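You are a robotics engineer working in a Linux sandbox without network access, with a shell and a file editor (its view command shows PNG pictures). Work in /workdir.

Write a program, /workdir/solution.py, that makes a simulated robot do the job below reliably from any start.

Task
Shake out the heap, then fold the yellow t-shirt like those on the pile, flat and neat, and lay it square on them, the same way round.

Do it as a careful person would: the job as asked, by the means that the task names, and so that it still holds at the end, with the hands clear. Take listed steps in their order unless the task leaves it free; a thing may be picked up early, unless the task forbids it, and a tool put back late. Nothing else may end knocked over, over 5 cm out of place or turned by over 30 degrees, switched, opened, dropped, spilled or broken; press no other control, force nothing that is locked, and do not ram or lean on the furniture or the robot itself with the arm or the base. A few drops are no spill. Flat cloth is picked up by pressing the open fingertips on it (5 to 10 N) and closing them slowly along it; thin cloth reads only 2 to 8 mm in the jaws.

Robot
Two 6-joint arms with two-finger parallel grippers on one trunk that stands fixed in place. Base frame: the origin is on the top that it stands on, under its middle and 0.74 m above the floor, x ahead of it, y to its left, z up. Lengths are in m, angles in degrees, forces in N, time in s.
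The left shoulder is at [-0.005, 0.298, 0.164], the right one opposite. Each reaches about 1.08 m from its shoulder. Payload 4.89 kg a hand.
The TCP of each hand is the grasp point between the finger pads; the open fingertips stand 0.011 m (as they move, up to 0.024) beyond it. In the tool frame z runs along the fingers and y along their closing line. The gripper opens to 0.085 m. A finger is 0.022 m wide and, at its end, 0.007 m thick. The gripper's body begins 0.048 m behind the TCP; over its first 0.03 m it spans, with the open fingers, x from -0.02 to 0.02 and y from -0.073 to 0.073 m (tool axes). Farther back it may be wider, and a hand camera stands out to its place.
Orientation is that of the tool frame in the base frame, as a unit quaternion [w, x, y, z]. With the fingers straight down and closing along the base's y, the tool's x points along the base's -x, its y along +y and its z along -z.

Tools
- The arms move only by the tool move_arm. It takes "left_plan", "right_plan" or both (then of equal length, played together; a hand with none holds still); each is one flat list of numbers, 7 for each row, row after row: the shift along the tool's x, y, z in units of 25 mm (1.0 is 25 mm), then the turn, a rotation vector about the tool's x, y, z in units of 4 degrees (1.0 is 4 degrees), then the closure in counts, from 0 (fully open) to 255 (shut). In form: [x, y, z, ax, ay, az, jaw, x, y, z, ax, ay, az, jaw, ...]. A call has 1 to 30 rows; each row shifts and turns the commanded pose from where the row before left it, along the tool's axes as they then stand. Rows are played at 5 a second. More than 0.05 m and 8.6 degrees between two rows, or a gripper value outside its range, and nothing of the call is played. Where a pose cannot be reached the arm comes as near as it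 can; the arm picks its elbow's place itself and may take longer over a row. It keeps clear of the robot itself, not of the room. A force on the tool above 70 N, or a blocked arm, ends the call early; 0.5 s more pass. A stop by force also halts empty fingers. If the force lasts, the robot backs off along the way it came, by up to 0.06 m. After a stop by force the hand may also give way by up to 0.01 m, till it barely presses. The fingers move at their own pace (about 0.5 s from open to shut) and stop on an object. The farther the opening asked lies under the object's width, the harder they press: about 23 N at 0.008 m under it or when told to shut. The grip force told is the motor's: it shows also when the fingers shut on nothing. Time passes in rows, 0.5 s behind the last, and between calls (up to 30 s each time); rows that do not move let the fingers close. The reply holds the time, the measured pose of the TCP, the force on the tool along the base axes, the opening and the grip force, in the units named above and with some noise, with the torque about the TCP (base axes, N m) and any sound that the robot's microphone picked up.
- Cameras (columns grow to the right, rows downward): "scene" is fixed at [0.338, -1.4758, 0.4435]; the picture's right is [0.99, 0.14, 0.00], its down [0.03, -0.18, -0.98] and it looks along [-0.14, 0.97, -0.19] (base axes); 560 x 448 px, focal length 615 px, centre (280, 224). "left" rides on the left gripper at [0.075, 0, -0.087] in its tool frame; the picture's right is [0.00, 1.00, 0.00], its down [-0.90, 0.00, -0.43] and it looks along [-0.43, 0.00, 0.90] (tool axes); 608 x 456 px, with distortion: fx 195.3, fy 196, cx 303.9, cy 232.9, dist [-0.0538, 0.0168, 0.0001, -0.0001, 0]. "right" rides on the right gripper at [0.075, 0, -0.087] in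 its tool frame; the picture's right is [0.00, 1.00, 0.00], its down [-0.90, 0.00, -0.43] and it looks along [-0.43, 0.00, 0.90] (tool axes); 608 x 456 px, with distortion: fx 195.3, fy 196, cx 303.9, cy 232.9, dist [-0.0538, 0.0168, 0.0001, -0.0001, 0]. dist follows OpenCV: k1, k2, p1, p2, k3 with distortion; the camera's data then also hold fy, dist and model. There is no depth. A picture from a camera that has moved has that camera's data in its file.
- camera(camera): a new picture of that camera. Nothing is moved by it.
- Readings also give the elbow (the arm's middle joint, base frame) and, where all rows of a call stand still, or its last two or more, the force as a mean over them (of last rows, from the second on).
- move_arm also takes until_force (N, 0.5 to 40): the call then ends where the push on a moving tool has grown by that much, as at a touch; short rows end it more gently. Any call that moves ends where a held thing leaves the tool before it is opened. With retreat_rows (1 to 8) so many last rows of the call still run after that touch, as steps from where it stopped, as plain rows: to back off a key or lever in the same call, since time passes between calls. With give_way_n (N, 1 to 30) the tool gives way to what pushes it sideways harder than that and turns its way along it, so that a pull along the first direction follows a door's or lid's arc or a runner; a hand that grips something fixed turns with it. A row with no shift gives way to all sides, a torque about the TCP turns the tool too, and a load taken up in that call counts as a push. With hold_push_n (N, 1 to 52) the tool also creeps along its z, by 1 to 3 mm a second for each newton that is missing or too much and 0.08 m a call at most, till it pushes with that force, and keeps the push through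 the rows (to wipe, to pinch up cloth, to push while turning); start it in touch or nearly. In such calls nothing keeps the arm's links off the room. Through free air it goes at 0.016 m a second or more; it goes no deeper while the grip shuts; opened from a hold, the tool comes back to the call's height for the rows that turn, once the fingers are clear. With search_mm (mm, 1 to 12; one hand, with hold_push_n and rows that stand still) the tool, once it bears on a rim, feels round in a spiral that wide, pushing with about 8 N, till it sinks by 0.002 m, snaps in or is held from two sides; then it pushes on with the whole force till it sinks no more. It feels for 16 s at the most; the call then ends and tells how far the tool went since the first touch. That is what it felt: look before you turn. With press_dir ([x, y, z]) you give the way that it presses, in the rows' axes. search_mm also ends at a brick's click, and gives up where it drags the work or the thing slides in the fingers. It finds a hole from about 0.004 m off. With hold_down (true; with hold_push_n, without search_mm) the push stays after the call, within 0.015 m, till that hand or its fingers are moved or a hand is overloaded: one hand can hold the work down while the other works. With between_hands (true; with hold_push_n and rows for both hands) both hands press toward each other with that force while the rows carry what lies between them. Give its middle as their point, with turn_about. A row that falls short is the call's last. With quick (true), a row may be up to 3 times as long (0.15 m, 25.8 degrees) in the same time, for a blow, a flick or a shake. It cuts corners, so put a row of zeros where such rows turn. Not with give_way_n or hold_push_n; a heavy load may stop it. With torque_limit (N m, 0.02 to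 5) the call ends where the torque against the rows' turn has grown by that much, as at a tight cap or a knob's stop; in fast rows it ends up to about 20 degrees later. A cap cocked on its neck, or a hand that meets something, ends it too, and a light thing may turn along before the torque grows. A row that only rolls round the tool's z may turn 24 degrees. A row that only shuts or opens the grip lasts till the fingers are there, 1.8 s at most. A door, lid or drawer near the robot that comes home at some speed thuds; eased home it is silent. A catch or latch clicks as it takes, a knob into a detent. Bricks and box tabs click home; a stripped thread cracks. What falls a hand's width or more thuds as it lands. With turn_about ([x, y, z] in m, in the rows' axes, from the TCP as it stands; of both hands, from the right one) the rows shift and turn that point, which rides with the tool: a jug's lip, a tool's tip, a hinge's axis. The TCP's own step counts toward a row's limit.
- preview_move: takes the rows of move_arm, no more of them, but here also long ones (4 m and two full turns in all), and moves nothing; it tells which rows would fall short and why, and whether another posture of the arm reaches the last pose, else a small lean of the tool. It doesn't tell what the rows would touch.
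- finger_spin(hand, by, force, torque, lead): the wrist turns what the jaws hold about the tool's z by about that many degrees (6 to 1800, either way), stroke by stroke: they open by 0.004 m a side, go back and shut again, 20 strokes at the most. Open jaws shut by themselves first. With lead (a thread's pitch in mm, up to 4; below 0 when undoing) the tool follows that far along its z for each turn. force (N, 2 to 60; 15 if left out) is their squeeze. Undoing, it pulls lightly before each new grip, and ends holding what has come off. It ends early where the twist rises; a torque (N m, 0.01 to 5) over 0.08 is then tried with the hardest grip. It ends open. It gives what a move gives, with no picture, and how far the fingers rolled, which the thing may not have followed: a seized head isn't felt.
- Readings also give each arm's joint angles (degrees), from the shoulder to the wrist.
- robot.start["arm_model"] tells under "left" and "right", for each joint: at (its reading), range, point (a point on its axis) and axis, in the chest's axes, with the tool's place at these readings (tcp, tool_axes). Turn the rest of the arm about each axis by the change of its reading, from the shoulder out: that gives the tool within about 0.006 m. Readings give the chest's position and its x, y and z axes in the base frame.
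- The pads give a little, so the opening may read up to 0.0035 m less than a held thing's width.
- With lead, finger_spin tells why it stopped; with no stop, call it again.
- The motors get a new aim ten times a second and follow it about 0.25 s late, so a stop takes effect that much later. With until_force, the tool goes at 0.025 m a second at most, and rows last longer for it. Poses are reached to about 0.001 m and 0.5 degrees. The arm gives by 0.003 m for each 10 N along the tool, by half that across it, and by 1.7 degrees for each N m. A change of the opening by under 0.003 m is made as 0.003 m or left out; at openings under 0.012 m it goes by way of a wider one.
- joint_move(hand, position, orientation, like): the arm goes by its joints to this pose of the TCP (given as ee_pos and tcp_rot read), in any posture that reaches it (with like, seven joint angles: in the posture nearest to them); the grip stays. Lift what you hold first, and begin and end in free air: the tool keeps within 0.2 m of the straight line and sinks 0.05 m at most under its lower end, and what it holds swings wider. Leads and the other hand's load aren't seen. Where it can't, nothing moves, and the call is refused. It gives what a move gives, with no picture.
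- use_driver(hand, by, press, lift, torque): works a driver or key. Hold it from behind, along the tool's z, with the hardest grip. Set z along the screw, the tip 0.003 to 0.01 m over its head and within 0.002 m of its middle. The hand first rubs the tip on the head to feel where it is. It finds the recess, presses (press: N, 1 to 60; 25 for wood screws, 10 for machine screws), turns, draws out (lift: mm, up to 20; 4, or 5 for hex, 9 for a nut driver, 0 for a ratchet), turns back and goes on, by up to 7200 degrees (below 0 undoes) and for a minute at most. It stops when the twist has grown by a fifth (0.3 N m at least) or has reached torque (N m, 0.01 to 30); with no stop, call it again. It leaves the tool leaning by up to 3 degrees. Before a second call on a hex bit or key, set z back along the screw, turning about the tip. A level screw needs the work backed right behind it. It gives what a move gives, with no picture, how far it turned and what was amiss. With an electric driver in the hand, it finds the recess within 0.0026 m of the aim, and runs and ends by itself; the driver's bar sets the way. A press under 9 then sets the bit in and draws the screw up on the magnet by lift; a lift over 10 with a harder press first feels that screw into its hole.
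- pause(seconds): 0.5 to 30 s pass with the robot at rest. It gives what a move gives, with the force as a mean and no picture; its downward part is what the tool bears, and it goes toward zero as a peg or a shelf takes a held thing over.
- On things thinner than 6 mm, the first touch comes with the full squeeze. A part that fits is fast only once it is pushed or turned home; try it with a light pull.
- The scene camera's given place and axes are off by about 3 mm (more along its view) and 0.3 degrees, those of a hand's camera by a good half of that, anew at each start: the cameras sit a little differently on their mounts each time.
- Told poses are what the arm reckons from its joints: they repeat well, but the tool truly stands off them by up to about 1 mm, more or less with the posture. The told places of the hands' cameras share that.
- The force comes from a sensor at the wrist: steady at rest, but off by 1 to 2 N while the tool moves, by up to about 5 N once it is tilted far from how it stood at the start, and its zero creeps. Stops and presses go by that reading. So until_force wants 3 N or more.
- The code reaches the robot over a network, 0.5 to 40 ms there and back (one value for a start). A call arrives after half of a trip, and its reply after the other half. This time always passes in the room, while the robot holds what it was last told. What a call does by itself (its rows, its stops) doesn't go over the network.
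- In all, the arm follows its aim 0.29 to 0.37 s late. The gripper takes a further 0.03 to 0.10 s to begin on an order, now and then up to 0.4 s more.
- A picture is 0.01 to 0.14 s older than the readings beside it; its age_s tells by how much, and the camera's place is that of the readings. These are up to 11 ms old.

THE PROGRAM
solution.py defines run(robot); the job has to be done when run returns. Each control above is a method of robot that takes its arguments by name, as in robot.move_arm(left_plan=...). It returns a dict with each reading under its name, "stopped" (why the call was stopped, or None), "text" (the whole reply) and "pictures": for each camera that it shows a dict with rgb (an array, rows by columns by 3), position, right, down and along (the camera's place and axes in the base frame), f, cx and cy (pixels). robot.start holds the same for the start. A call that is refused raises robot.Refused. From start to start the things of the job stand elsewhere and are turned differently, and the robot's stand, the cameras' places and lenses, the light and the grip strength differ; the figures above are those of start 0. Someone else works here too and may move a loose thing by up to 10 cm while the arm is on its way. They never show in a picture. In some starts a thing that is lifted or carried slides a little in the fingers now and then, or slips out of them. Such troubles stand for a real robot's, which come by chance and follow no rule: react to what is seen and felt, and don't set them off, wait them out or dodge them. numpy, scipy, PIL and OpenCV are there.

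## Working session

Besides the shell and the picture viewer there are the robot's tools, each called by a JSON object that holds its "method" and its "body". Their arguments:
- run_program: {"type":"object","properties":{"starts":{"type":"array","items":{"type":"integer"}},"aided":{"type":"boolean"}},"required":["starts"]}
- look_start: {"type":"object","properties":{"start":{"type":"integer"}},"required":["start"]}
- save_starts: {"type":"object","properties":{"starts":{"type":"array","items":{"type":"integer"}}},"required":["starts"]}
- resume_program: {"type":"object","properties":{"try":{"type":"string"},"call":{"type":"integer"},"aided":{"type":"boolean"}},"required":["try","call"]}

Start 0 reads:
clock: 0.0
left_ee_pos: [0.5614, -0.001, 0.3312]
left_tcp_rot: [0.001, -0.001, 1.0, -0.001]
left_contact_force: [0.0, 0.0, 0.0]
left_torque: [0.0, 0.0, 0.0]
left_opening: 0.0852
left_grip_force: 0.1
left_joint angles: [28.1, 20.4, 0.0, 68.0, 88.6, 89.9, 28.2]
left_elbow: [0.1869, 0.3439, 0.562]
right_ee_pos: [0.4498, -0.5856, 0.3684]
right_tcp_rot: [0.0, -0.001, 1.0, 0.0]
right_contact_force: [0.0, 0.0, 0.0]
right_torque: [0.0, 0.0, 0.0]
right_opening: 0.0852
right_grip_force: 0.0
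right_joint angles: [-41.5, -12.1, 0.0, 97.6, 85.5, 90.0, -41.5]
right_elbow: [-0.0021, -0.356, 0.5798]
chest position: [-0.0, 0.0001, 0.164]
chest axes: [[1.0, 0.0, 0.0], [0.0, 1.0, 0.0], [0.0, 0.0, 1.0]]
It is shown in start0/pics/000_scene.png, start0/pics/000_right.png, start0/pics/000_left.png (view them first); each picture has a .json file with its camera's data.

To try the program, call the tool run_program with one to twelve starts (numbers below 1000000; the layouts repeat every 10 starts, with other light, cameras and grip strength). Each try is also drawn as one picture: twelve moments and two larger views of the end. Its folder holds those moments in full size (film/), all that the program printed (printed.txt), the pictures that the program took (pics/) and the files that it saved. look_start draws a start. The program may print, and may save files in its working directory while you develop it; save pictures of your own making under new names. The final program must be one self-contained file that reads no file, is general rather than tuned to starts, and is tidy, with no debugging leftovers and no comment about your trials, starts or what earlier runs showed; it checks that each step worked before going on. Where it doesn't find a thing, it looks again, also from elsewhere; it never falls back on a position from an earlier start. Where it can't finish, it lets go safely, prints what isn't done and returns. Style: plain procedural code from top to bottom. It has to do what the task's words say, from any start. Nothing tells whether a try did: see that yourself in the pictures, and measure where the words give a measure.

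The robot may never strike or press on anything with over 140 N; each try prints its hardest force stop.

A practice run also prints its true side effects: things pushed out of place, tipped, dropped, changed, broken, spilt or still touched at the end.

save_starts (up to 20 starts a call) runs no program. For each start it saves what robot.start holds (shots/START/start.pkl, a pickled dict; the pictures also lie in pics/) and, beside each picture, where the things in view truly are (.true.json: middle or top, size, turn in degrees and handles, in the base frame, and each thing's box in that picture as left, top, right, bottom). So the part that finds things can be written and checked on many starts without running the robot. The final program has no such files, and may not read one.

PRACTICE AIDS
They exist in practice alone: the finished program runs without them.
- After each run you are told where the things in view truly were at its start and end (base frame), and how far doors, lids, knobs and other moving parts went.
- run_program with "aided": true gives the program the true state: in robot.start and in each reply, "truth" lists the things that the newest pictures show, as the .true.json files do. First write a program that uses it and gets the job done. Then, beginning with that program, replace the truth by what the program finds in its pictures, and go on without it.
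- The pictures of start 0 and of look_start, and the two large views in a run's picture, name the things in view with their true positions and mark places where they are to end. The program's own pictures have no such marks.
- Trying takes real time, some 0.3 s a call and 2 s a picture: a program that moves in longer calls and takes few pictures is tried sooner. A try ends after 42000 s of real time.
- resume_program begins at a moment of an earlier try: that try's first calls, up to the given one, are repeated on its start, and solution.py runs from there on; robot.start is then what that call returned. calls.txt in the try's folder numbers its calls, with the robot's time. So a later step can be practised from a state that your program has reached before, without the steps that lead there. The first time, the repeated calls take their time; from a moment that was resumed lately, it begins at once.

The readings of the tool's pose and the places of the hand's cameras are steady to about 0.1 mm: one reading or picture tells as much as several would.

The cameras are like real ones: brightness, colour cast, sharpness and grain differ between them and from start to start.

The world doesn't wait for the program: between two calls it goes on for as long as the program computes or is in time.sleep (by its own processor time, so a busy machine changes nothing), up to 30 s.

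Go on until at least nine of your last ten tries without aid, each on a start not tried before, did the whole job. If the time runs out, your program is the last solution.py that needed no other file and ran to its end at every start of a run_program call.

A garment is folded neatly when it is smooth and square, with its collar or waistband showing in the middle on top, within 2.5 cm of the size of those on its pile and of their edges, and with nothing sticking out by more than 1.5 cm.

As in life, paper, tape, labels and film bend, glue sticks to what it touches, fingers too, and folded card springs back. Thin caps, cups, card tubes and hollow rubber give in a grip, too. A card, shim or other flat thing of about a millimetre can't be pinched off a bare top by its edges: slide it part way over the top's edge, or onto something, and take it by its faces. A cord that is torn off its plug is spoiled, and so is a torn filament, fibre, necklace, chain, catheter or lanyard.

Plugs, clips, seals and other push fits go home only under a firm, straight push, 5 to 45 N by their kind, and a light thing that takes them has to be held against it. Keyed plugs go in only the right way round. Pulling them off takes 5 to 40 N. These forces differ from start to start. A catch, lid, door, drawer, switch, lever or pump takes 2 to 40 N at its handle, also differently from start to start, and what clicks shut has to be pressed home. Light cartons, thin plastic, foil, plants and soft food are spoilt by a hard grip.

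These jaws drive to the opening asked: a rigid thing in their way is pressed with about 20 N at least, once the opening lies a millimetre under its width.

```bash
cd /workdir && ls -laR . | head -50 && cat start0/pics/*.json && nproc && free -g && python3 -V && pip list 2>/dev/null
```

```text
.:
total 16
drwxr-xr-x  4 agent agent 4096 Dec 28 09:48 .
drwxr-xr-x 22 root  root  4096 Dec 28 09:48 ..
drwxr-xr-x  2 agent agent 4096 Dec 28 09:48 pics
drwxr-xr-x  3 agent agent 4096 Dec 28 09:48 start0

./pics:
total 8
drwxr-xr-x 2 agent agent 4096 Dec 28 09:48 .
drwxr-xr-x 4 agent agent 4096 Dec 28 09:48 ..

./start0:
total 12
drwxr-xr-x 3 agent agent 4096 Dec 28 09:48 .
drwxr-xr-x 4 agent agent 4096 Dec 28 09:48 ..
drwxr-xr-x 2 agent agent 4096 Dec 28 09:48 pics

./start0/pics:
total 932
drwxr-xr-x 2 agent agent   4096 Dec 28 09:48 .
drwxr-xr-x 3 agent agent   4096 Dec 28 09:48 ..
-rw-r--r-- 1 agent agent    276 Jan  1  1970 000_left.json
-rw-r--r-- 1 agent agent 267177 Jan  1  1970 000_left.png
-rw-r--r-- 1 agent agent    277 Jan  1  1970 000_right.json
-rw-r--r-- 1 agent agent 303425 Jan  1  1970 000_right.png
-rw-r--r-- 1 agent agent    197 Jan  1  1970 000_scene.json
-rw-r--r-- 1 agent agent 354613 Jan  1  1970 000_scene.png
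{"position": [0.486, -0.0008, 0.4187], "right": [-0.0005, 1.0, -0.0034], "down": [0.9018, 0.0019, 0.4319], "along": [0.4319, -0.0028, -0.9018], "f": 195.3, "cx": 303.9, "cy": 232.9, "fy": 196.0, "dist": [-0.0538, 0.0168, 0.0001, -0.0001, 0], "model": "radial", "age_s": 0.036}{"position": [0.3744, -0.5867, 0.4564], "right": [-0.0001, 1.0, -0.0009], "down": [0.9026, 0.0006, 0.4306], "along": [0.4306, -0.0007, -0.9026], "f": 195.3, "cx": 303.9, "cy": 232.9, "fy": 196.0, "dist": [-0.0538, 0.0168, 0.0001, -0.0001, 0], "model": "radial", "age_s": 0.048}{"position": [0.338, -1.4758, 0.4435], "right": [0.9904, 0.1382, 0.0], "down": [0.0256, -0.1836, -0.9827], "along": [-0.1358, 0.9732, -0.1853], "f": 615.4, "cx": 280.0, "cy": 224.0, "age_s": 0.067}2
               total        used        free      shared  buff/cache   available
Mem:               3           0           3           0           0           3
Swap:              0           0           0
Python 3.13.15
```

View /workdir/start0/pics/000_scene.png

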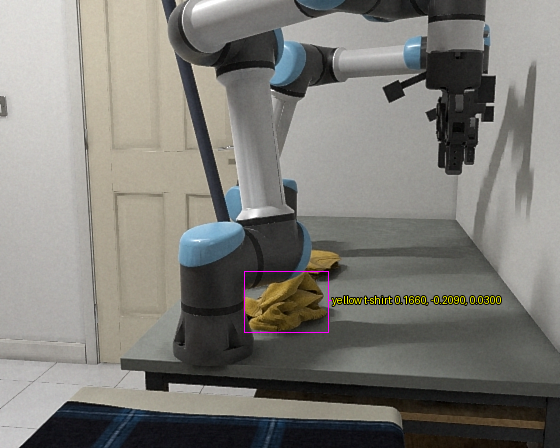

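View /workdir/start0/pics/000_left.png

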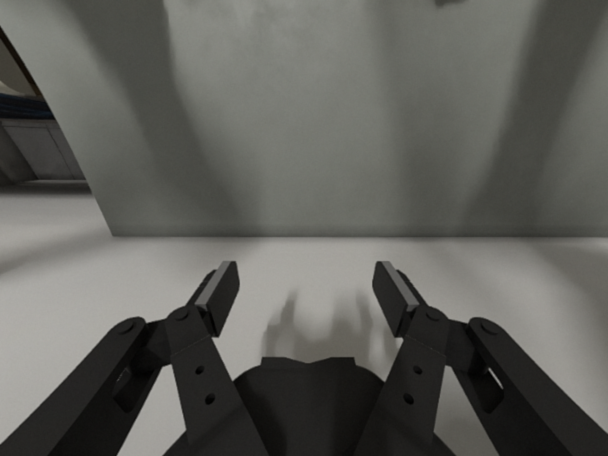

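View /workdir/start0/pics/000_right.png

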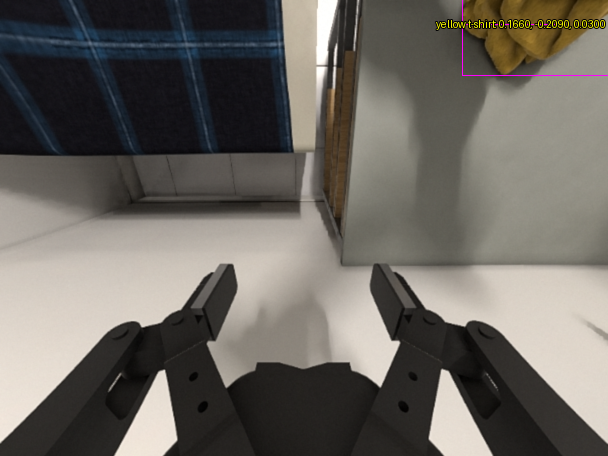

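{"method": "save_starts", "body": {"starts": [0,1,2,3,4,5,6,7,8,9,10,11,12,13,14,15,16,17,18,19]}}

```text
shots/0: start.pkl, pics/000_scene.true.json, pics/000_right.true.json, pics/000_left.true.json
shots/1: start.pkl, pics/000_scene.true.json, pics/000_right.true.json, pics/000_left.true.json
shots/2: start.pkl, pics/000_scene.true.json, pics/000_right.true.json, pics/000_left.true.json
shots/3: start.pkl, pics/000_scene.true.json, pics/000_right.true.json, pics/000_left.true.json
shots/4: start.pkl, pics/000_scene.true.json, pics/000_right.true.json, pics/000_left.true.json
shots/5: start.pkl, pics/000_scene.true.json, pics/000_right.true.json, pics/000_left.true.json
shots/6: start.pkl, pics/000_scene.true.json, pics/000_right.true.json, pics/000_left.true.json
shots/7: start.pkl, pics/000_scene.true.json, pics/000_right.true.json, pics/000_left.true.json
shots/8: start.pkl, pics/000_scene.true.json, pics/000_right.true.json, pics/000_left.true.json
shots/9: start.pkl, pics/000_scene.true.json, pics/000_right.true.json, pics/000_left.true.json
shots/10: start.pkl, pics/000_scene.true.json, pics/000_right.true.json, pics/000_left.true.json
shots/11: start.pkl, pics/000_scene.true.json, pics/000_right.true.json, pics/000_left.true.json
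shots/12: start.pkl, pics/000_scene.true.json, pics/000_right.true.json, pics/000_left.true.json
shots/13: start.pkl, pics/000_scene.true.json, pics/000_right.true.json, pics/000_left.true.json
shots/14: start.pkl, pics/000_scene.true.json, pics/000_right.true.json, pics/000_left.true.json
shots/15: start.pkl, pics/000_scene.true.json, pics/000_right.true.json, pics/000_left.true.json
shots/16: start.pkl, pics/000_scene.true.json, pics/000_right.true.json, pics/000_left.true.json
shots/17: start.pkl, pics/000_scene.true.json, pics/000_right.true.json, pics/000_left.true.json
shots/18: start.pkl, pics/000_scene.true.json, pics/000_right.true.json, pics/000_left.true.json
shots/19: start.pkl, pics/000_scene.true.json, pics/000_right.true.json, pics/000_left.true.json
```

```bash
cd /workdir && ls -R shots | head -40; python3 -c "
import numpy, scipy, cv2, PIL
print(numpy.__version__, scipy.__version__, cv2.__version__, PIL.__version__)
import pkgutil
print([m.name for m in pkgutil.iter_modules() if not m.name.startswith('_')])
"; which gcc g++ cc clang
```

```text
shots:
0
1
10
11
12
13
14
15
16
17
18
19
2
3
4
5
6
7
8
9

shots/0:
pics
start.pkl

shots/0/pics:
000_left.json
000_left.png
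000_left.true.json
000_right.json
000_right.png
000_right.true.json
000_scene.json
000_scene.png
000_scene.true.json

shots/1:
pics
start.pkl
2.3.5 1.16.1 4.12.0 12.3.0
['cv2', 'robot_link', 'abc', 'antigravity', 'argparse', 'ast', 'asyncio', 'base64', 'bdb', 'bisect', 'bz2', 'cProfile', 'calendar', 'cmd', 'code', 'codecs', 'codeop', 'collections', 'colorsys', 'compileall', 'concurrent', 'configparser', 'contextlib', 'contextvars', 'copy', 'copyreg', 'csv', 'ctypes', 'curses', 'dataclasses', 'datetime', 'dbm', 'decimal', 'difflib', 'dis', 'doctest', 'email', 'encodings', 'ensurepip', 'enum', 'filecmp', 'fileinput', 'fnmatch', 'fractions', 'ftplib', 'functools', 'genericpath', 'getopt', 'getpass', 'gettext', 'glob', 'graphlib', 'gzip', 'hashlib', 'heapq', 'hmac', 'html', 'http', 'idlelib', 'imaplib', 'importlib', 'inspect', 'io', 'ipaddress', 'json', 'keyword', 'linecache', 'locale', 'logging', 'lzma', 'mailbox', 'mimetypes', 'modulefinder', 'multiprocessing', 'netrc', 'ntpath', 'nturl2path', 'numbers', 'opcode', 'operator', 'optparse', 'os', 'pathlib', 'pdb', 'pickle', 'pickletools', 'pkgutil', 'platform', 'plistlib', 'poplib', 'posixpath', 'pprint', 'profile', 'pstats', 'pty', 'py_compile', 'pyclbr', 'pydoc', 'pydoc_data', 'queue', 'quopri', 'random', 're', 'reprlib', 'rlcompleter', 'runpy', 'sched', 'secrets', 'selectors', 'shelve', 'shlex', 'shutil', 'signal', 'site', 'smtplib', 'socket', 'socketserver', 'sqlite3', 'sre_compile', 'sre_constants', 'sre_parse', 'ssl', 'stat', 'statistics', 'string', 'stringprep', 'struct', 'subprocess', 'symtable', 'sysconfig', 'tabnanny', 'tarfile', 'tempfile', 'test', 'textwrap', 'this', 'threading', 'timeit', 'tkinter', 'token', 'tokenize', 'tomllib', 'trace', 'traceback', 'tracemalloc', 'tty', 'turtle', 'turtledemo', 'types', 'typing',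 'unittest', 'urllib', 'uuid', 'venv', 'warnings', 'wave', 'weakref', 'webbrowser', 'wsgiref', 'xml', 'xmlrpc', 'zipapp', 'zipfile', 'zipimport', 'zoneinfo', 'array', 'binascii', 'cmath', 'fcntl', 'grp', 'math', 'mmap', 'pyexpat', 'readline', 'resource', 'select', 'syslog', 'termios', 'unicodedata', 'xxlimited', 'xxlimited_35', 'xxsubtype', 'zlib', 'OpenGL', 'PIL', 'absl', 'etils', 'fsspec', 'glfw', 'importlib_resources', 'mujoco', 'numpy', 'scipy', 'typing_extensions', 'zipp']which: no gcc in (/usr/local/sbin:/usr/local/bin:/usr/sbin:/usr/bin:/sbin:/bin)
which: no g++ in (/usr/local/sbin:/usr/local/bin:/usr/sbin:/usr/bin:/sbin:/bin)
which: no cc in (/usr/local/sbin:/usr/local/bin:/usr/sbin:/usr/bin:/sbin:/bin)
which: no clang in (/usr/local/sbin:/usr/local/bin:/usr/sbin:/usr/bin:/sbin:/bin)
```

```bash
cd /workdir && python3 -c "
import pickle, json, numpy as np
s=pickle.load(open('shots/0/start.pkl','rb'))
for k,v in s.items():
    if k=='pictures':
        for c,p in v.items(): print(c,{a:(b if a!='rgb' else b.shape) for a,b in p.items()})
    else: print(k,':',v)
for i in range(20):
    print(i, open(f'shots/{i}/pics/000_scene.true.json').read())
    s=pickle.load(open(f'shots/{i}/start.pkl','rb'))
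    print('   ', s['left_ee_pos'], s['right_ee_pos'], s['pictures']['scene']['position'], s['pictures']['scene']['along'], s['pictures']['scene']['f'], s['pictures']['scene']['rgb'].shape,s['pictures']['left']['f'], s['arm_model']['left']['joints'][0] if 'joints' in s['arm_model']['left'] else '')
"
python3 -c "
from PIL import Image
for c in ['scene','left','right']:
    ims=[Image.open(f'/workdir/shots/{i}/pics/000_{c}.png') for i in range(12)]
    w,h=ims[0].size
    M=Image.new('RGB',(w*4,h*3))
    for i,im in enumerate(ims): M.paste(im,((i%4)*w,(i//4)*h))
    M.save(f'/tmp/m_{c}.png')
"
```

```text
stopped : None
text : clock: 0.0
left_ee_pos: [0.5614, -0.001, 0.3312]
left_tcp_rot: [0.001, -0.001, 1.0, -0.001]
left_contact_force: [0.0, 0.0, 0.0]
left_torque: [0.0, 0.0, 0.0]
left_opening: 0.0852
left_grip_force: 0.1
left_joint angles: [28.1, 20.4, 0.0, 68.0, 88.6, 89.9, 28.2]
left_elbow: [0.1869, 0.3439, 0.562]
right_ee_pos: [0.4498, -0.5856, 0.3684]
right_tcp_rot: [0.0, -0.001, 1.0, 0.0]
right_contact_force: [0.0, 0.0, 0.0]
right_torque: [0.0, 0.0, 0.0]
right_opening: 0.0852
right_grip_force: 0.0
right_joint angles: [-41.5, -12.1, 0.0, 97.6, 85.5, 90.0, -41.5]
right_elbow: [-0.0021, -0.356, 0.5798]
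chest position: [-0.0, 0.0001, 0.164]
chest axes: [[1.0, 0.0, 0.0], [0.0, 1.0, 0.0], [0.0, 0.0, 1.0]]
clock : 0.0
left_ee_pos : [0.5614, -0.001, 0.3312]
left_tcp_rot : [0.001, -0.001, 1.0, -0.001]
left_contact_force : [0.0, 0.0, 0.0]
left_torque : [0.0, 0.0, 0.0]
left_opening : 0.0852
left_grip_force : 0.1
left_joint angles : [28.1, 20.4, 0.0, 68.0, 88.6, 89.9, 28.2]
left_elbow : [0.1869, 0.3439, 0.562]
right_ee_pos : [0.4498, -0.5856, 0.3684]
right_tcp_rot : [0.0, -0.001, 1.0, 0.0]
right_contact_force : [0.0, 0.0, 0.0]
right_torque : [0.0, 0.0, 0.0]
right_opening : 0.0852
right_grip_force : 0.0
right_joint angles : [-41.5, -12.1, 0.0, 97.6, 85.5, 90.0, -41.5]
right_elbow : [-0.0021, -0.356, 0.5798]
chest position : [-0.0, 0.0001, 0.164]
chest axes : [[1.0, 0.0, 0.0], [0.0, 1.0, 0.0], [0.0, 0.0, 1.0]]
scene {'position': array([ 0.338 , -1.4758,  0.4435]), 'right': array([0.9904, 0.1382, 0.    ]), 'down': array([ 0.0256, -0.1836, -0.9827]), 'along': array([-0.1358,  0.9732, -0.1853]), 'f': 615.4, 'cx': 280.0, 'cy': 224.0, 'age_s': 0.067, 'rgb': (448, 560, 3)}
right {'position': array([ 0.3744, -0.5867,  0.4564]), 'right': array([-1.e-04,  1.e+00, -9.e-04]), 'down': array([9.026e-01, 6.000e-04, 4.306e-01]), 'along': array([ 4.306e-01, -7.000e-04, -9.026e-01]), 'f': 195.3, 'cx': 303.9, 'cy': 232.9, 'fy': 196.0, 'dist': array([-0.0538,  0.0168,  0.0001, -0.0001,  0.    ]), 'model': 'radial', 'age_s': 0.048, 'rgb': (456, 608, 3)}
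left {'position': array([ 0.486 , -0.0008,  0.4187]), 'right': array([-5.0e-04,  1.0e+00, -3.4e-03]), 'down': array([0.9018, 0.0019, 0.4319]), 'along': array([ 0.4319, -0.0028, -0.9018]), 'f': 195.3, 'cx': 303.9, 'cy': 232.9, 'fy': 196.0, 'dist': array([-0.0538,  0.0168,  0.0001, -0.0001,  0.    ]), 'model': 'radial', 'age_s': 0.036, 'rgb': (456, 608, 3)}
arm_model : {'left': {'at': [28.15, 20.42, 0.0, 68.05, 88.59, 89.9, 28.22], 'range': [[-170.0, 170.0], [-95.0, 112.0], [0.0, 0.0], [2.0, 164.0], [-66.0, 273.0], [-170.0, 170.0], [-175.0, 175.0]], 'point': [[0.06, 0.42, 0.0], [-0.0051, 0.2983, 0.0], [-0.0051, 0.2983, 0.0], [0.1875, 0.3439, 0.3983], [0.533, 0.159, 0.4088], [0.4731, 0.047, 0.4088], [0.5614, -0.0004, 0.309]], 'axis': [[0.0, 0.0, -1.0], [0.4717, 0.8818, 0.0], [0.0, 0.0, 0.0], [0.4717, 0.8818, 0.0], [-0.4717, -0.8818, 0.0], [0.8818, -0.4717, 0.0021], [-0.0011, 0.0026, 1.0]], 'slides': [False, False, False, False, False, False, False], 'tcp': [0.5615, -0.0007, 0.1669], 'tool_axes': [[-1.0, -0.0014, -0.0011], [-0.0014, 1.0, -0.0026], [0.0011, -0.0026, -1.0]]}, 'right': {'at': [-41.46, -12.07, 0.0, 97.59, 85.51, 90.03, -41.51], 'range': [[-170.0, 170.0], [-95.0, 112.0], [0.0, 0.0], [2.0, 164.0], [-66.0, 273.0], [-170.0, 170.0], [-175.0, 175.0]], 'point': [[0.06, -0.42, 0.0], [0.1514, -0.3166, 0.0], [0.1514, -0.3166, 0.0], [-0.002, -0.3559, 0.4156], [0.2909, -0.6146, 0.4463], [0.375, -0.5195, 0.4463], [0.4499, -0.5857, 0.3463]], 'axis': [[0.0, 0.0, 1.0], [0.6621, 0.7495, 0.0], [0.0, 0.0, 0.0], [0.6621, 0.7495, 0.0], [-0.6621, -0.7495, 0.0], [-0.7495, 0.6621, 0.0002], [-0.0005, -0.0003, -1.0]], 'slides': [False, False, False, False, False, False, False], 'tcp': [0.4498, -0.5857, 0.2042], 'tool_axes': [[-1.0, -0.0009, 0.0005], [-0.0009, 1.0, -0.0003], [-0.0005, -0.0003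, -1.0]]}}
0 {"time_s": 0.0, "things": [{"name": "yellow t-shirt", "centre": [0.166, -0.209, 0.03], "corners": [[0.17, -0.314, 0.003], [0.258, -0.208, 0.007], [0.193, -0.104, 0.03], [0.043, -0.23, 0.023]], "top_z": 0.097, "own_corners": [[0.203, -0.225, 0.001], [0.151, -0.228, 0.001], [0.053, -0.229, 0.001], [0.206, -0.15, 0.001]], "lies_open": 0.2, "neck": [0.147, -0.223, 0.046], "box": [244, 271, 328, 332]}]}
    [0.5614, -0.001, 0.3312] [0.4498, -0.5856, 0.3684] [ 0.338  -1.4758  0.4435] [-0.1358  0.9732 -0.1853] 615.4 (448, 560, 3) 195.3 
1 {"time_s": 0.0, "things": [{"name": "yellow t-shirt", "centre": [0.166, -0.209, 0.03], "corners": [[0.17, -0.314, 0.003], [0.258, -0.208, 0.007], [0.193, -0.104, 0.03], [0.043, -0.23, 0.023]], "top_z": 0.097, "own_corners": [[0.203, -0.225, 0.001], [0.151, -0.228, 0.001], [0.053, -0.229, 0.001], [0.206, -0.15, 0.001]], "lies_open": 0.2, "neck": [0.147, -0.223, 0.046], "box": [234, 271, 373, 378]}]}
    [0.4734, -0.0375, 0.2648] [0.3096, -0.36, 0.3525] [ 0.5234 -0.6529  0.7016] [-0.5154  0.5491 -0.658 ] 615.4 (448, 560, 3) 195.3 
2 {"time_s": 0.0, "things": [{"name": "yellow t-shirt", "centre": [0.166, -0.209, 0.03], "corners": [[0.17, -0.314, 0.003], [0.258, -0.209, 0.007], [0.193, -0.104, 0.03], [0.043, -0.23, 0.023]], "top_z": 0.097, "own_corners": [[0.203, -0.225, 0.001], [0.151, -0.228, 0.001], [0.053, -0.229, 0.001], [0.206, -0.15, 0.001]], "lies_open": 0.2, "neck": [0.147, -0.223, 0.046], "box": [73, 287, 215, 389]}]}
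    [0.3871, -0.0322, 0.366] [0.4802, -0.5394, 0.311] [ 0.3417 -1.0552  0.4024] [ 0.0115  0.9721 -0.2345] 615.4 (448, 560, 3) 195.3 
3 {"time_s": 0.0, "things": [{"name": "yellow t-shirt", "centre": [0.166, -0.209, 0.03], "corners": [[0.17, -0.314, 0.003], [0.258, -0.209, 0.007], [0.193, -0.104, 0.03], [0.043, -0.23, 0.023]], "top_z": 0.097, "own_corners": [[0.203, -0.225, 0.001], [0.151, -0.228, 0.001], [0.053, -0.229, 0.001], [0.206, -0.15, 0.001]], "lies_open": 0.2, "neck": [0.147, -0.223, 0.046], "box": [111, 288, 195, 378]}]}
    [0.5586, -0.0532, 0.3082] [0.5461, -0.5866, 0.2893] [ 0.0982 -1.1064  0.3764] [ 0.3186  0.9282 -0.1921] 562.7 (448, 560, 3) 195.3 
4 {"time_s": 0.0, "things": [{"name": "yellow t-shirt", "centre": [0.137, -0.201, 0.03], "corners": [[0.135, -0.31, 0.011], [0.251, -0.161, 0.008], [0.155, -0.105, 0.003], [0.048, -0.215, 0.009]], "top_z": 0.098, "own_corners": [[0.145, -0.272, 0.002], [0.139, -0.217, 0.001], [0.239, -0.165, 0.001], [0.062, -0.261, 0.001]], "lies_open": 0.2, "neck": [0.164, -0.115, 0.004], "box": [235, 313, 365, 430]}]}
    [0.3852, -0.0506, 0.3034] [0.4805, -0.6248, 0.294] [0.5702 0.3989 0.3916] [-0.5324 -0.814  -0.2324] 615.4 (448, 560, 3) 195.3 
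5 {"time_s": 0.0, "things": [{"name": "yellow t-shirt", "centre": [0.166, -0.209, 0.03], "corners": [[0.17, -0.314, 0.003], [0.258, -0.208, 0.007], [0.193, -0.104, 0.03], [0.043, -0.23, 0.023]], "top_z": 0.097, "own_corners": [[0.203, -0.225, 0.001], [0.151, -0.228, 0.001], [0.053, -0.229, 0.001], [0.206, -0.15, 0.001]], "lies_open": 0.2, "neck": [0.147, -0.223, 0.046], "box": [227, 265, 370, 377]}]}
    [0.5574, -0.0634, 0.3053] [0.3025, -0.3652, 0.2972] [ 0.4138 -0.8703  0.5734] [-0.3504  0.8008 -0.4858] 615.4 (448, 560, 3) 195.3 
6 {"time_s": 0.0, "things": [{"name": "yellow t-shirt", "centre": [0.137, -0.201, 0.03], "corners": [[0.135, -0.31, 0.011], [0.251, -0.161, 0.008], [0.155, -0.105, 0.003], [0.048, -0.215, 0.009]], "top_z": 0.098, "own_corners": [[0.145, -0.272, 0.002], [0.139, -0.217, 0.001], [0.239, -0.165, 0.001], [0.062, -0.261, 0.001]], "lies_open": 0.2, "neck": [0.164, -0.115, 0.004], "box": [209, 313, 336, 423]}]}
    [0.5594, -0.0393, 0.3345] [0.4804, -0.6136, 0.311] [0.5184 0.4725 0.416 ] [-0.4794 -0.8415 -0.249 ] 615.4 (448, 560, 3) 195.3 
7 {"time_s": 0.0, "things": [{"name": "yellow t-shirt", "centre": [0.137, -0.201, 0.03], "corners": [[0.136, -0.309, 0.011], [0.251, -0.161, 0.008], [0.155, -0.105, 0.003], [0.048, -0.215, 0.009]], "top_z": 0.098, "own_corners": [[0.145, -0.272, 0.002], [0.139, -0.217, 0.001], [0.239, -0.165, 0.001], [0.062, -0.261, 0.001]], "lies_open": 0.2, "neck": [0.164, -0.114, 0.004], "box": [160, 298, 325, 394]}]}
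    [0.3842, -0.058, 0.3549] [0.3835, -0.4829, 0.3131] [ 0.5192 -0.9525  0.3413] [-0.386   0.9088 -0.1584] 615.4 (448, 560, 3) 195.3 
8 {"time_s": 0.0, "things": [{"name": "yellow t-shirt", "centre": [0.137, -0.201, 0.03], "corners": [[0.135, -0.31, 0.011], [0.251, -0.161, 0.008], [0.155, -0.105, 0.003], [0.048, -0.215, 0.009]], "top_z": 0.098, "own_corners": [[0.145, -0.272, 0.002], [0.139, -0.217, 0.001], [0.239, -0.165, 0.001], [0.062, -0.261, 0.001]], "lies_open": 0.2, "neck": [0.164, -0.115, 0.004], "box": [221, 279, 361, 359]}]}
    [0.5613, -0.0044, 0.3314] [0.5522, -0.5803, 0.3374] [ 0.5416 -1.0798  0.4352] [-0.4208  0.8743 -0.2419] 615.4 (448, 560, 3) 195.3 
9 {"time_s": 0.0, "things": [{"name": "yellow t-shirt", "centre": [0.137, -0.201, 0.03], "corners": [[0.135, -0.31, 0.011], [0.251, -0.161, 0.008], [0.155, -0.105, 0.003], [0.048, -0.215, 0.009]], "top_z": 0.098, "own_corners": [[0.145, -0.272, 0.002], [0.139, -0.217, 0.001], [0.239, -0.165, 0.001], [0.062, -0.261, 0.001]], "lies_open": 0.2, "neck": [0.164, -0.115, 0.004], "box": [254, 213, 317, 257]}]}
    [0.4736, -0.0378, 0.263] [0.4766, -0.5546, 0.3312] [-0.1102 -0.0293  0.8397] [ 0.3324 -0.1958 -0.9226] 240.0 (448, 560, 3) 195.3 
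10 {"time_s": 0.0, "things": [{"name": "yellow t-shirt", "centre": [0.166, -0.209, 0.03], "corners": [[0.17, -0.314, 0.003], [0.258, -0.209, 0.007], [0.193, -0.104, 0.03], [0.043, -0.23, 0.023]], "top_z": 0.097, "own_corners": [[0.203, -0.225, 0.001], [0.151, -0.228, 0.001], [0.053, -0.229, 0.001], [0.206, -0.15, 0.001]], "lies_open": 0.2, "neck": [0.147, -0.223, 0.046], "box": [179, 280, 300, 364]}, {"name": "folded yellow t-shirt", "centre": [0.151, 0.176, 0.031], "size": [0.189, 0.229, 0.021], "yaw": -105.0, "tilt": 0, "foot_top_z": [0.021, 0.042], "box": [0, 309, 73, 362]}, {"name": "folded yellow t-shirt", "centre": [0.149, 0.179, 0.01], "size": [0.189, 0.229, 0.021], "yaw": -107.0, "tilt": 0, "foot_top_z": [-0.002, 0.022], "box": [0, 341, 53, 377]}]}
    [0.385, -0.0516, 0.2896] [0.4373, -0.5664, 0.2664] [-0.8612 -0.2127  0.3907] [ 0.9825 -0.0674 -0.1736] 615.4 (448, 560, 3) 195.3 
11 {"time_s": 0.0, "things": [{"name": "yellow t-shirt", "centre": [0.166, -0.209, 0.03], "corners": [[0.17, -0.314, 0.003], [0.258, -0.208, 0.007], [0.193, -0.104, 0.03], [0.043, -0.23, 0.023]], "top_z": 0.097, "own_corners": [[0.203, -0.225, 0.001], [0.151, -0.228, 0.001], [0.053, -0.229, 0.001], [0.206, -0.15, 0.001]], "lies_open": 0.2, "neck": [0.147, -0.223, 0.046], "box": [235, 250, 245, 282]}]}
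    [0.4745, -0.0144, 0.2987] [0.3226, -0.5013, 0.2696] [-0.1097 -0.0441  0.8478] [ 0.3785 -0.3313 -0.8643] 247.5 (448, 560, 3) 195.3 
12 {"time_s": 0.0, "things": [{"name": "yellow t-shirt", "centre": [0.166, -0.209, 0.03], "corners": [[0.17, -0.314, 0.003], [0.258, -0.209, 0.007], [0.193, -0.104, 0.03], [0.043, -0.23, 0.023]], "top_z": 0.097, "own_corners": [[0.203, -0.225, 0.001], [0.151, -0.228, 0.001], [0.053, -0.229, 0.001], [0.206, -0.15, 0.001]], "lies_open": 0.2, "neck": [0.147, -0.223, 0.046], "box": [214, 284, 350, 374]}]}
    [0.4667, -0.0873, 0.3184] [0.4202, -0.5773, 0.3551] [ 0.463  -1.0623  0.4274] [-0.3422  0.9067 -0.2465] 615.4 (448, 560, 3) 195.3 
13 {"time_s": 0.0, "things": [{"name": "yellow t-shirt", "centre": [0.166, -0.209, 0.03], "corners": [[0.17, -0.314, 0.003], [0.258, -0.208, 0.007], [0.193, -0.104, 0.03], [0.043, -0.23, 0.023]], "top_z": 0.097, "own_corners": [[0.203, -0.225, 0.001], [0.151, -0.228, 0.001], [0.053, -0.229, 0.001], [0.206, -0.15, 0.001]], "lies_open": 0.2, "neck": [0.147, -0.223, 0.046], "box": [247, 168, 326, 250]}]}
    [0.3849, -0.0504, 0.3208] [0.4683, -0.5165, 0.3595] [ 0.5461 -0.6874  0.8317] [-0.394   0.4204 -0.8173] 615.4 (448, 560, 3) 195.3 
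14 {"time_s": 0.0, "things": [{"name": "yellow t-shirt", "centre": [0.137, -0.201, 0.03], "corners": [[0.136, -0.309, 0.011], [0.251, -0.161, 0.008], [0.155, -0.105, 0.003], [0.048, -0.215, 0.009]], "top_z": 0.098, "own_corners": [[0.145, -0.272, 0.002], [0.139, -0.217, 0.001], [0.239, -0.165, 0.001], [0.062, -0.261, 0.001]], "lies_open": 0.2, "neck": [0.164, -0.114, 0.004], "box": [166, 295, 321, 381]}]}
    [0.5527, -0.0941, 0.2682] [0.3849, -0.4793, 0.3247] [ 0.5649 -1.0023  0.314 ] [-0.4197  0.9008 -0.1117] 615.4 (448, 560, 3) 195.3 
15 {"time_s": 0.0, "things": [{"name": "yellow t-shirt", "centre": [0.166, -0.209, 0.03], "corners": [[0.17, -0.314, 0.003], [0.258, -0.208, 0.007], [0.193, -0.104, 0.03], [0.043, -0.23, 0.023]], "top_z": 0.097, "own_corners": [[0.203, -0.225, 0.001], [0.151, -0.228, 0.001], [0.053, -0.229, 0.001], [0.206, -0.15, 0.001]], "lies_open": 0.2, "neck": [0.147, -0.223, 0.046], "box": [218, 278, 347, 362]}]}
    [0.5607, -0.0181, 0.3327] [0.4486, -0.5977, 0.268] [ 0.464  -1.1152  0.4411] [-0.3233  0.9132 -0.2481] 615.4 (448, 560, 3) 195.3 
16 {"time_s": 0.0, "things": [{"name": "yellow t-shirt", "centre": [0.137, -0.201, 0.03], "corners": [[0.136, -0.309, 0.011], [0.251, -0.161, 0.008], [0.155, -0.105, 0.003], [0.048, -0.215, 0.009]], "top_z": 0.098, "own_corners": [[0.145, -0.272, 0.002], [0.139, -0.217, 0.001], [0.239, -0.165, 0.001], [0.062, -0.261, 0.001]], "lies_open": 0.2, "neck": [0.164, -0.114, 0.004], "box": [230, 223, 294, 266]}]}
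    [0.3845, -0.0539, 0.3289] [0.3908, -0.5762, 0.2993] [-0.1173 -0.0422  0.8414] [ 0.2943 -0.2919 -0.9101] 234.7 (448, 560, 3) 195.3 
17 {"time_s": 0.0, "things": [{"name": "yellow t-shirt", "centre": [0.137, -0.201, 0.03], "corners": [[0.135, -0.31, 0.011], [0.251, -0.161, 0.008], [0.155, -0.105, 0.003], [0.048, -0.215, 0.009]], "top_z": 0.098, "own_corners": [[0.145, -0.272, 0.002], [0.139, -0.217, 0.001], [0.239, -0.165, 0.001], [0.062, -0.261, 0.001]], "lies_open": 0.2, "neck": [0.164, -0.115, 0.004], "box": [204, 206, 273, 256]}]}
    [0.4655, -0.0936, 0.3126] [0.409, -0.5579, 0.2875] [-0.1291 -0.0466  0.8381] [ 0.2001 -0.3021 -0.932 ] 255.2 (448, 560, 3) 195.3 
18 {"time_s": 0.0, "things": [{"name": "yellow t-shirt", "centre": [0.137, -0.201, 0.03], "corners": [[0.135, -0.31, 0.011], [0.251, -0.161, 0.008], [0.155, -0.105, 0.003], [0.048, -0.215, 0.009]], "top_z": 0.098, "own_corners": [[0.145, -0.272, 0.002], [0.139, -0.217, 0.001], [0.239, -0.165, 0.001], [0.062, -0.261, 0.001]], "lies_open": 0.2, "neck": [0.164, -0.115, 0.004], "box": [144, 275, 224, 331]}]}
    [0.385, -0.0499, 0.3307] [0.5019, -0.5825, 0.318] [ 0.2788 -1.4435  0.4957] [ 0.0722  0.9685 -0.2384] 615.4 (448, 560, 3) 195.3 
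19 {"time_s": 0.0, "things": [{"name": "yellow t-shirt", "centre": [0.137, -0.201, 0.03], "corners": [[0.136, -0.309, 0.011], [0.251, -0.161, 0.008], [0.155, -0.105, 0.003], [0.048, -0.215, 0.009]], "top_z": 0.098, "own_corners": [[0.145, -0.272, 0.002], [0.139, -0.217, 0.001], [0.239, -0.165, 0.001], [0.062, -0.261, 0.001]], "lies_open": 0.2, "neck": [0.164, -0.114, 0.004], "box": [212, 311, 336, 423]}]}
    [0.4745, -0.0026, 0.2851] [0.36, -0.4968, 0.2851] [0.5551 0.4356 0.4504] [-0.5238 -0.8015 -0.2886] 615.4 (448, 560, 3) 195.3 
```

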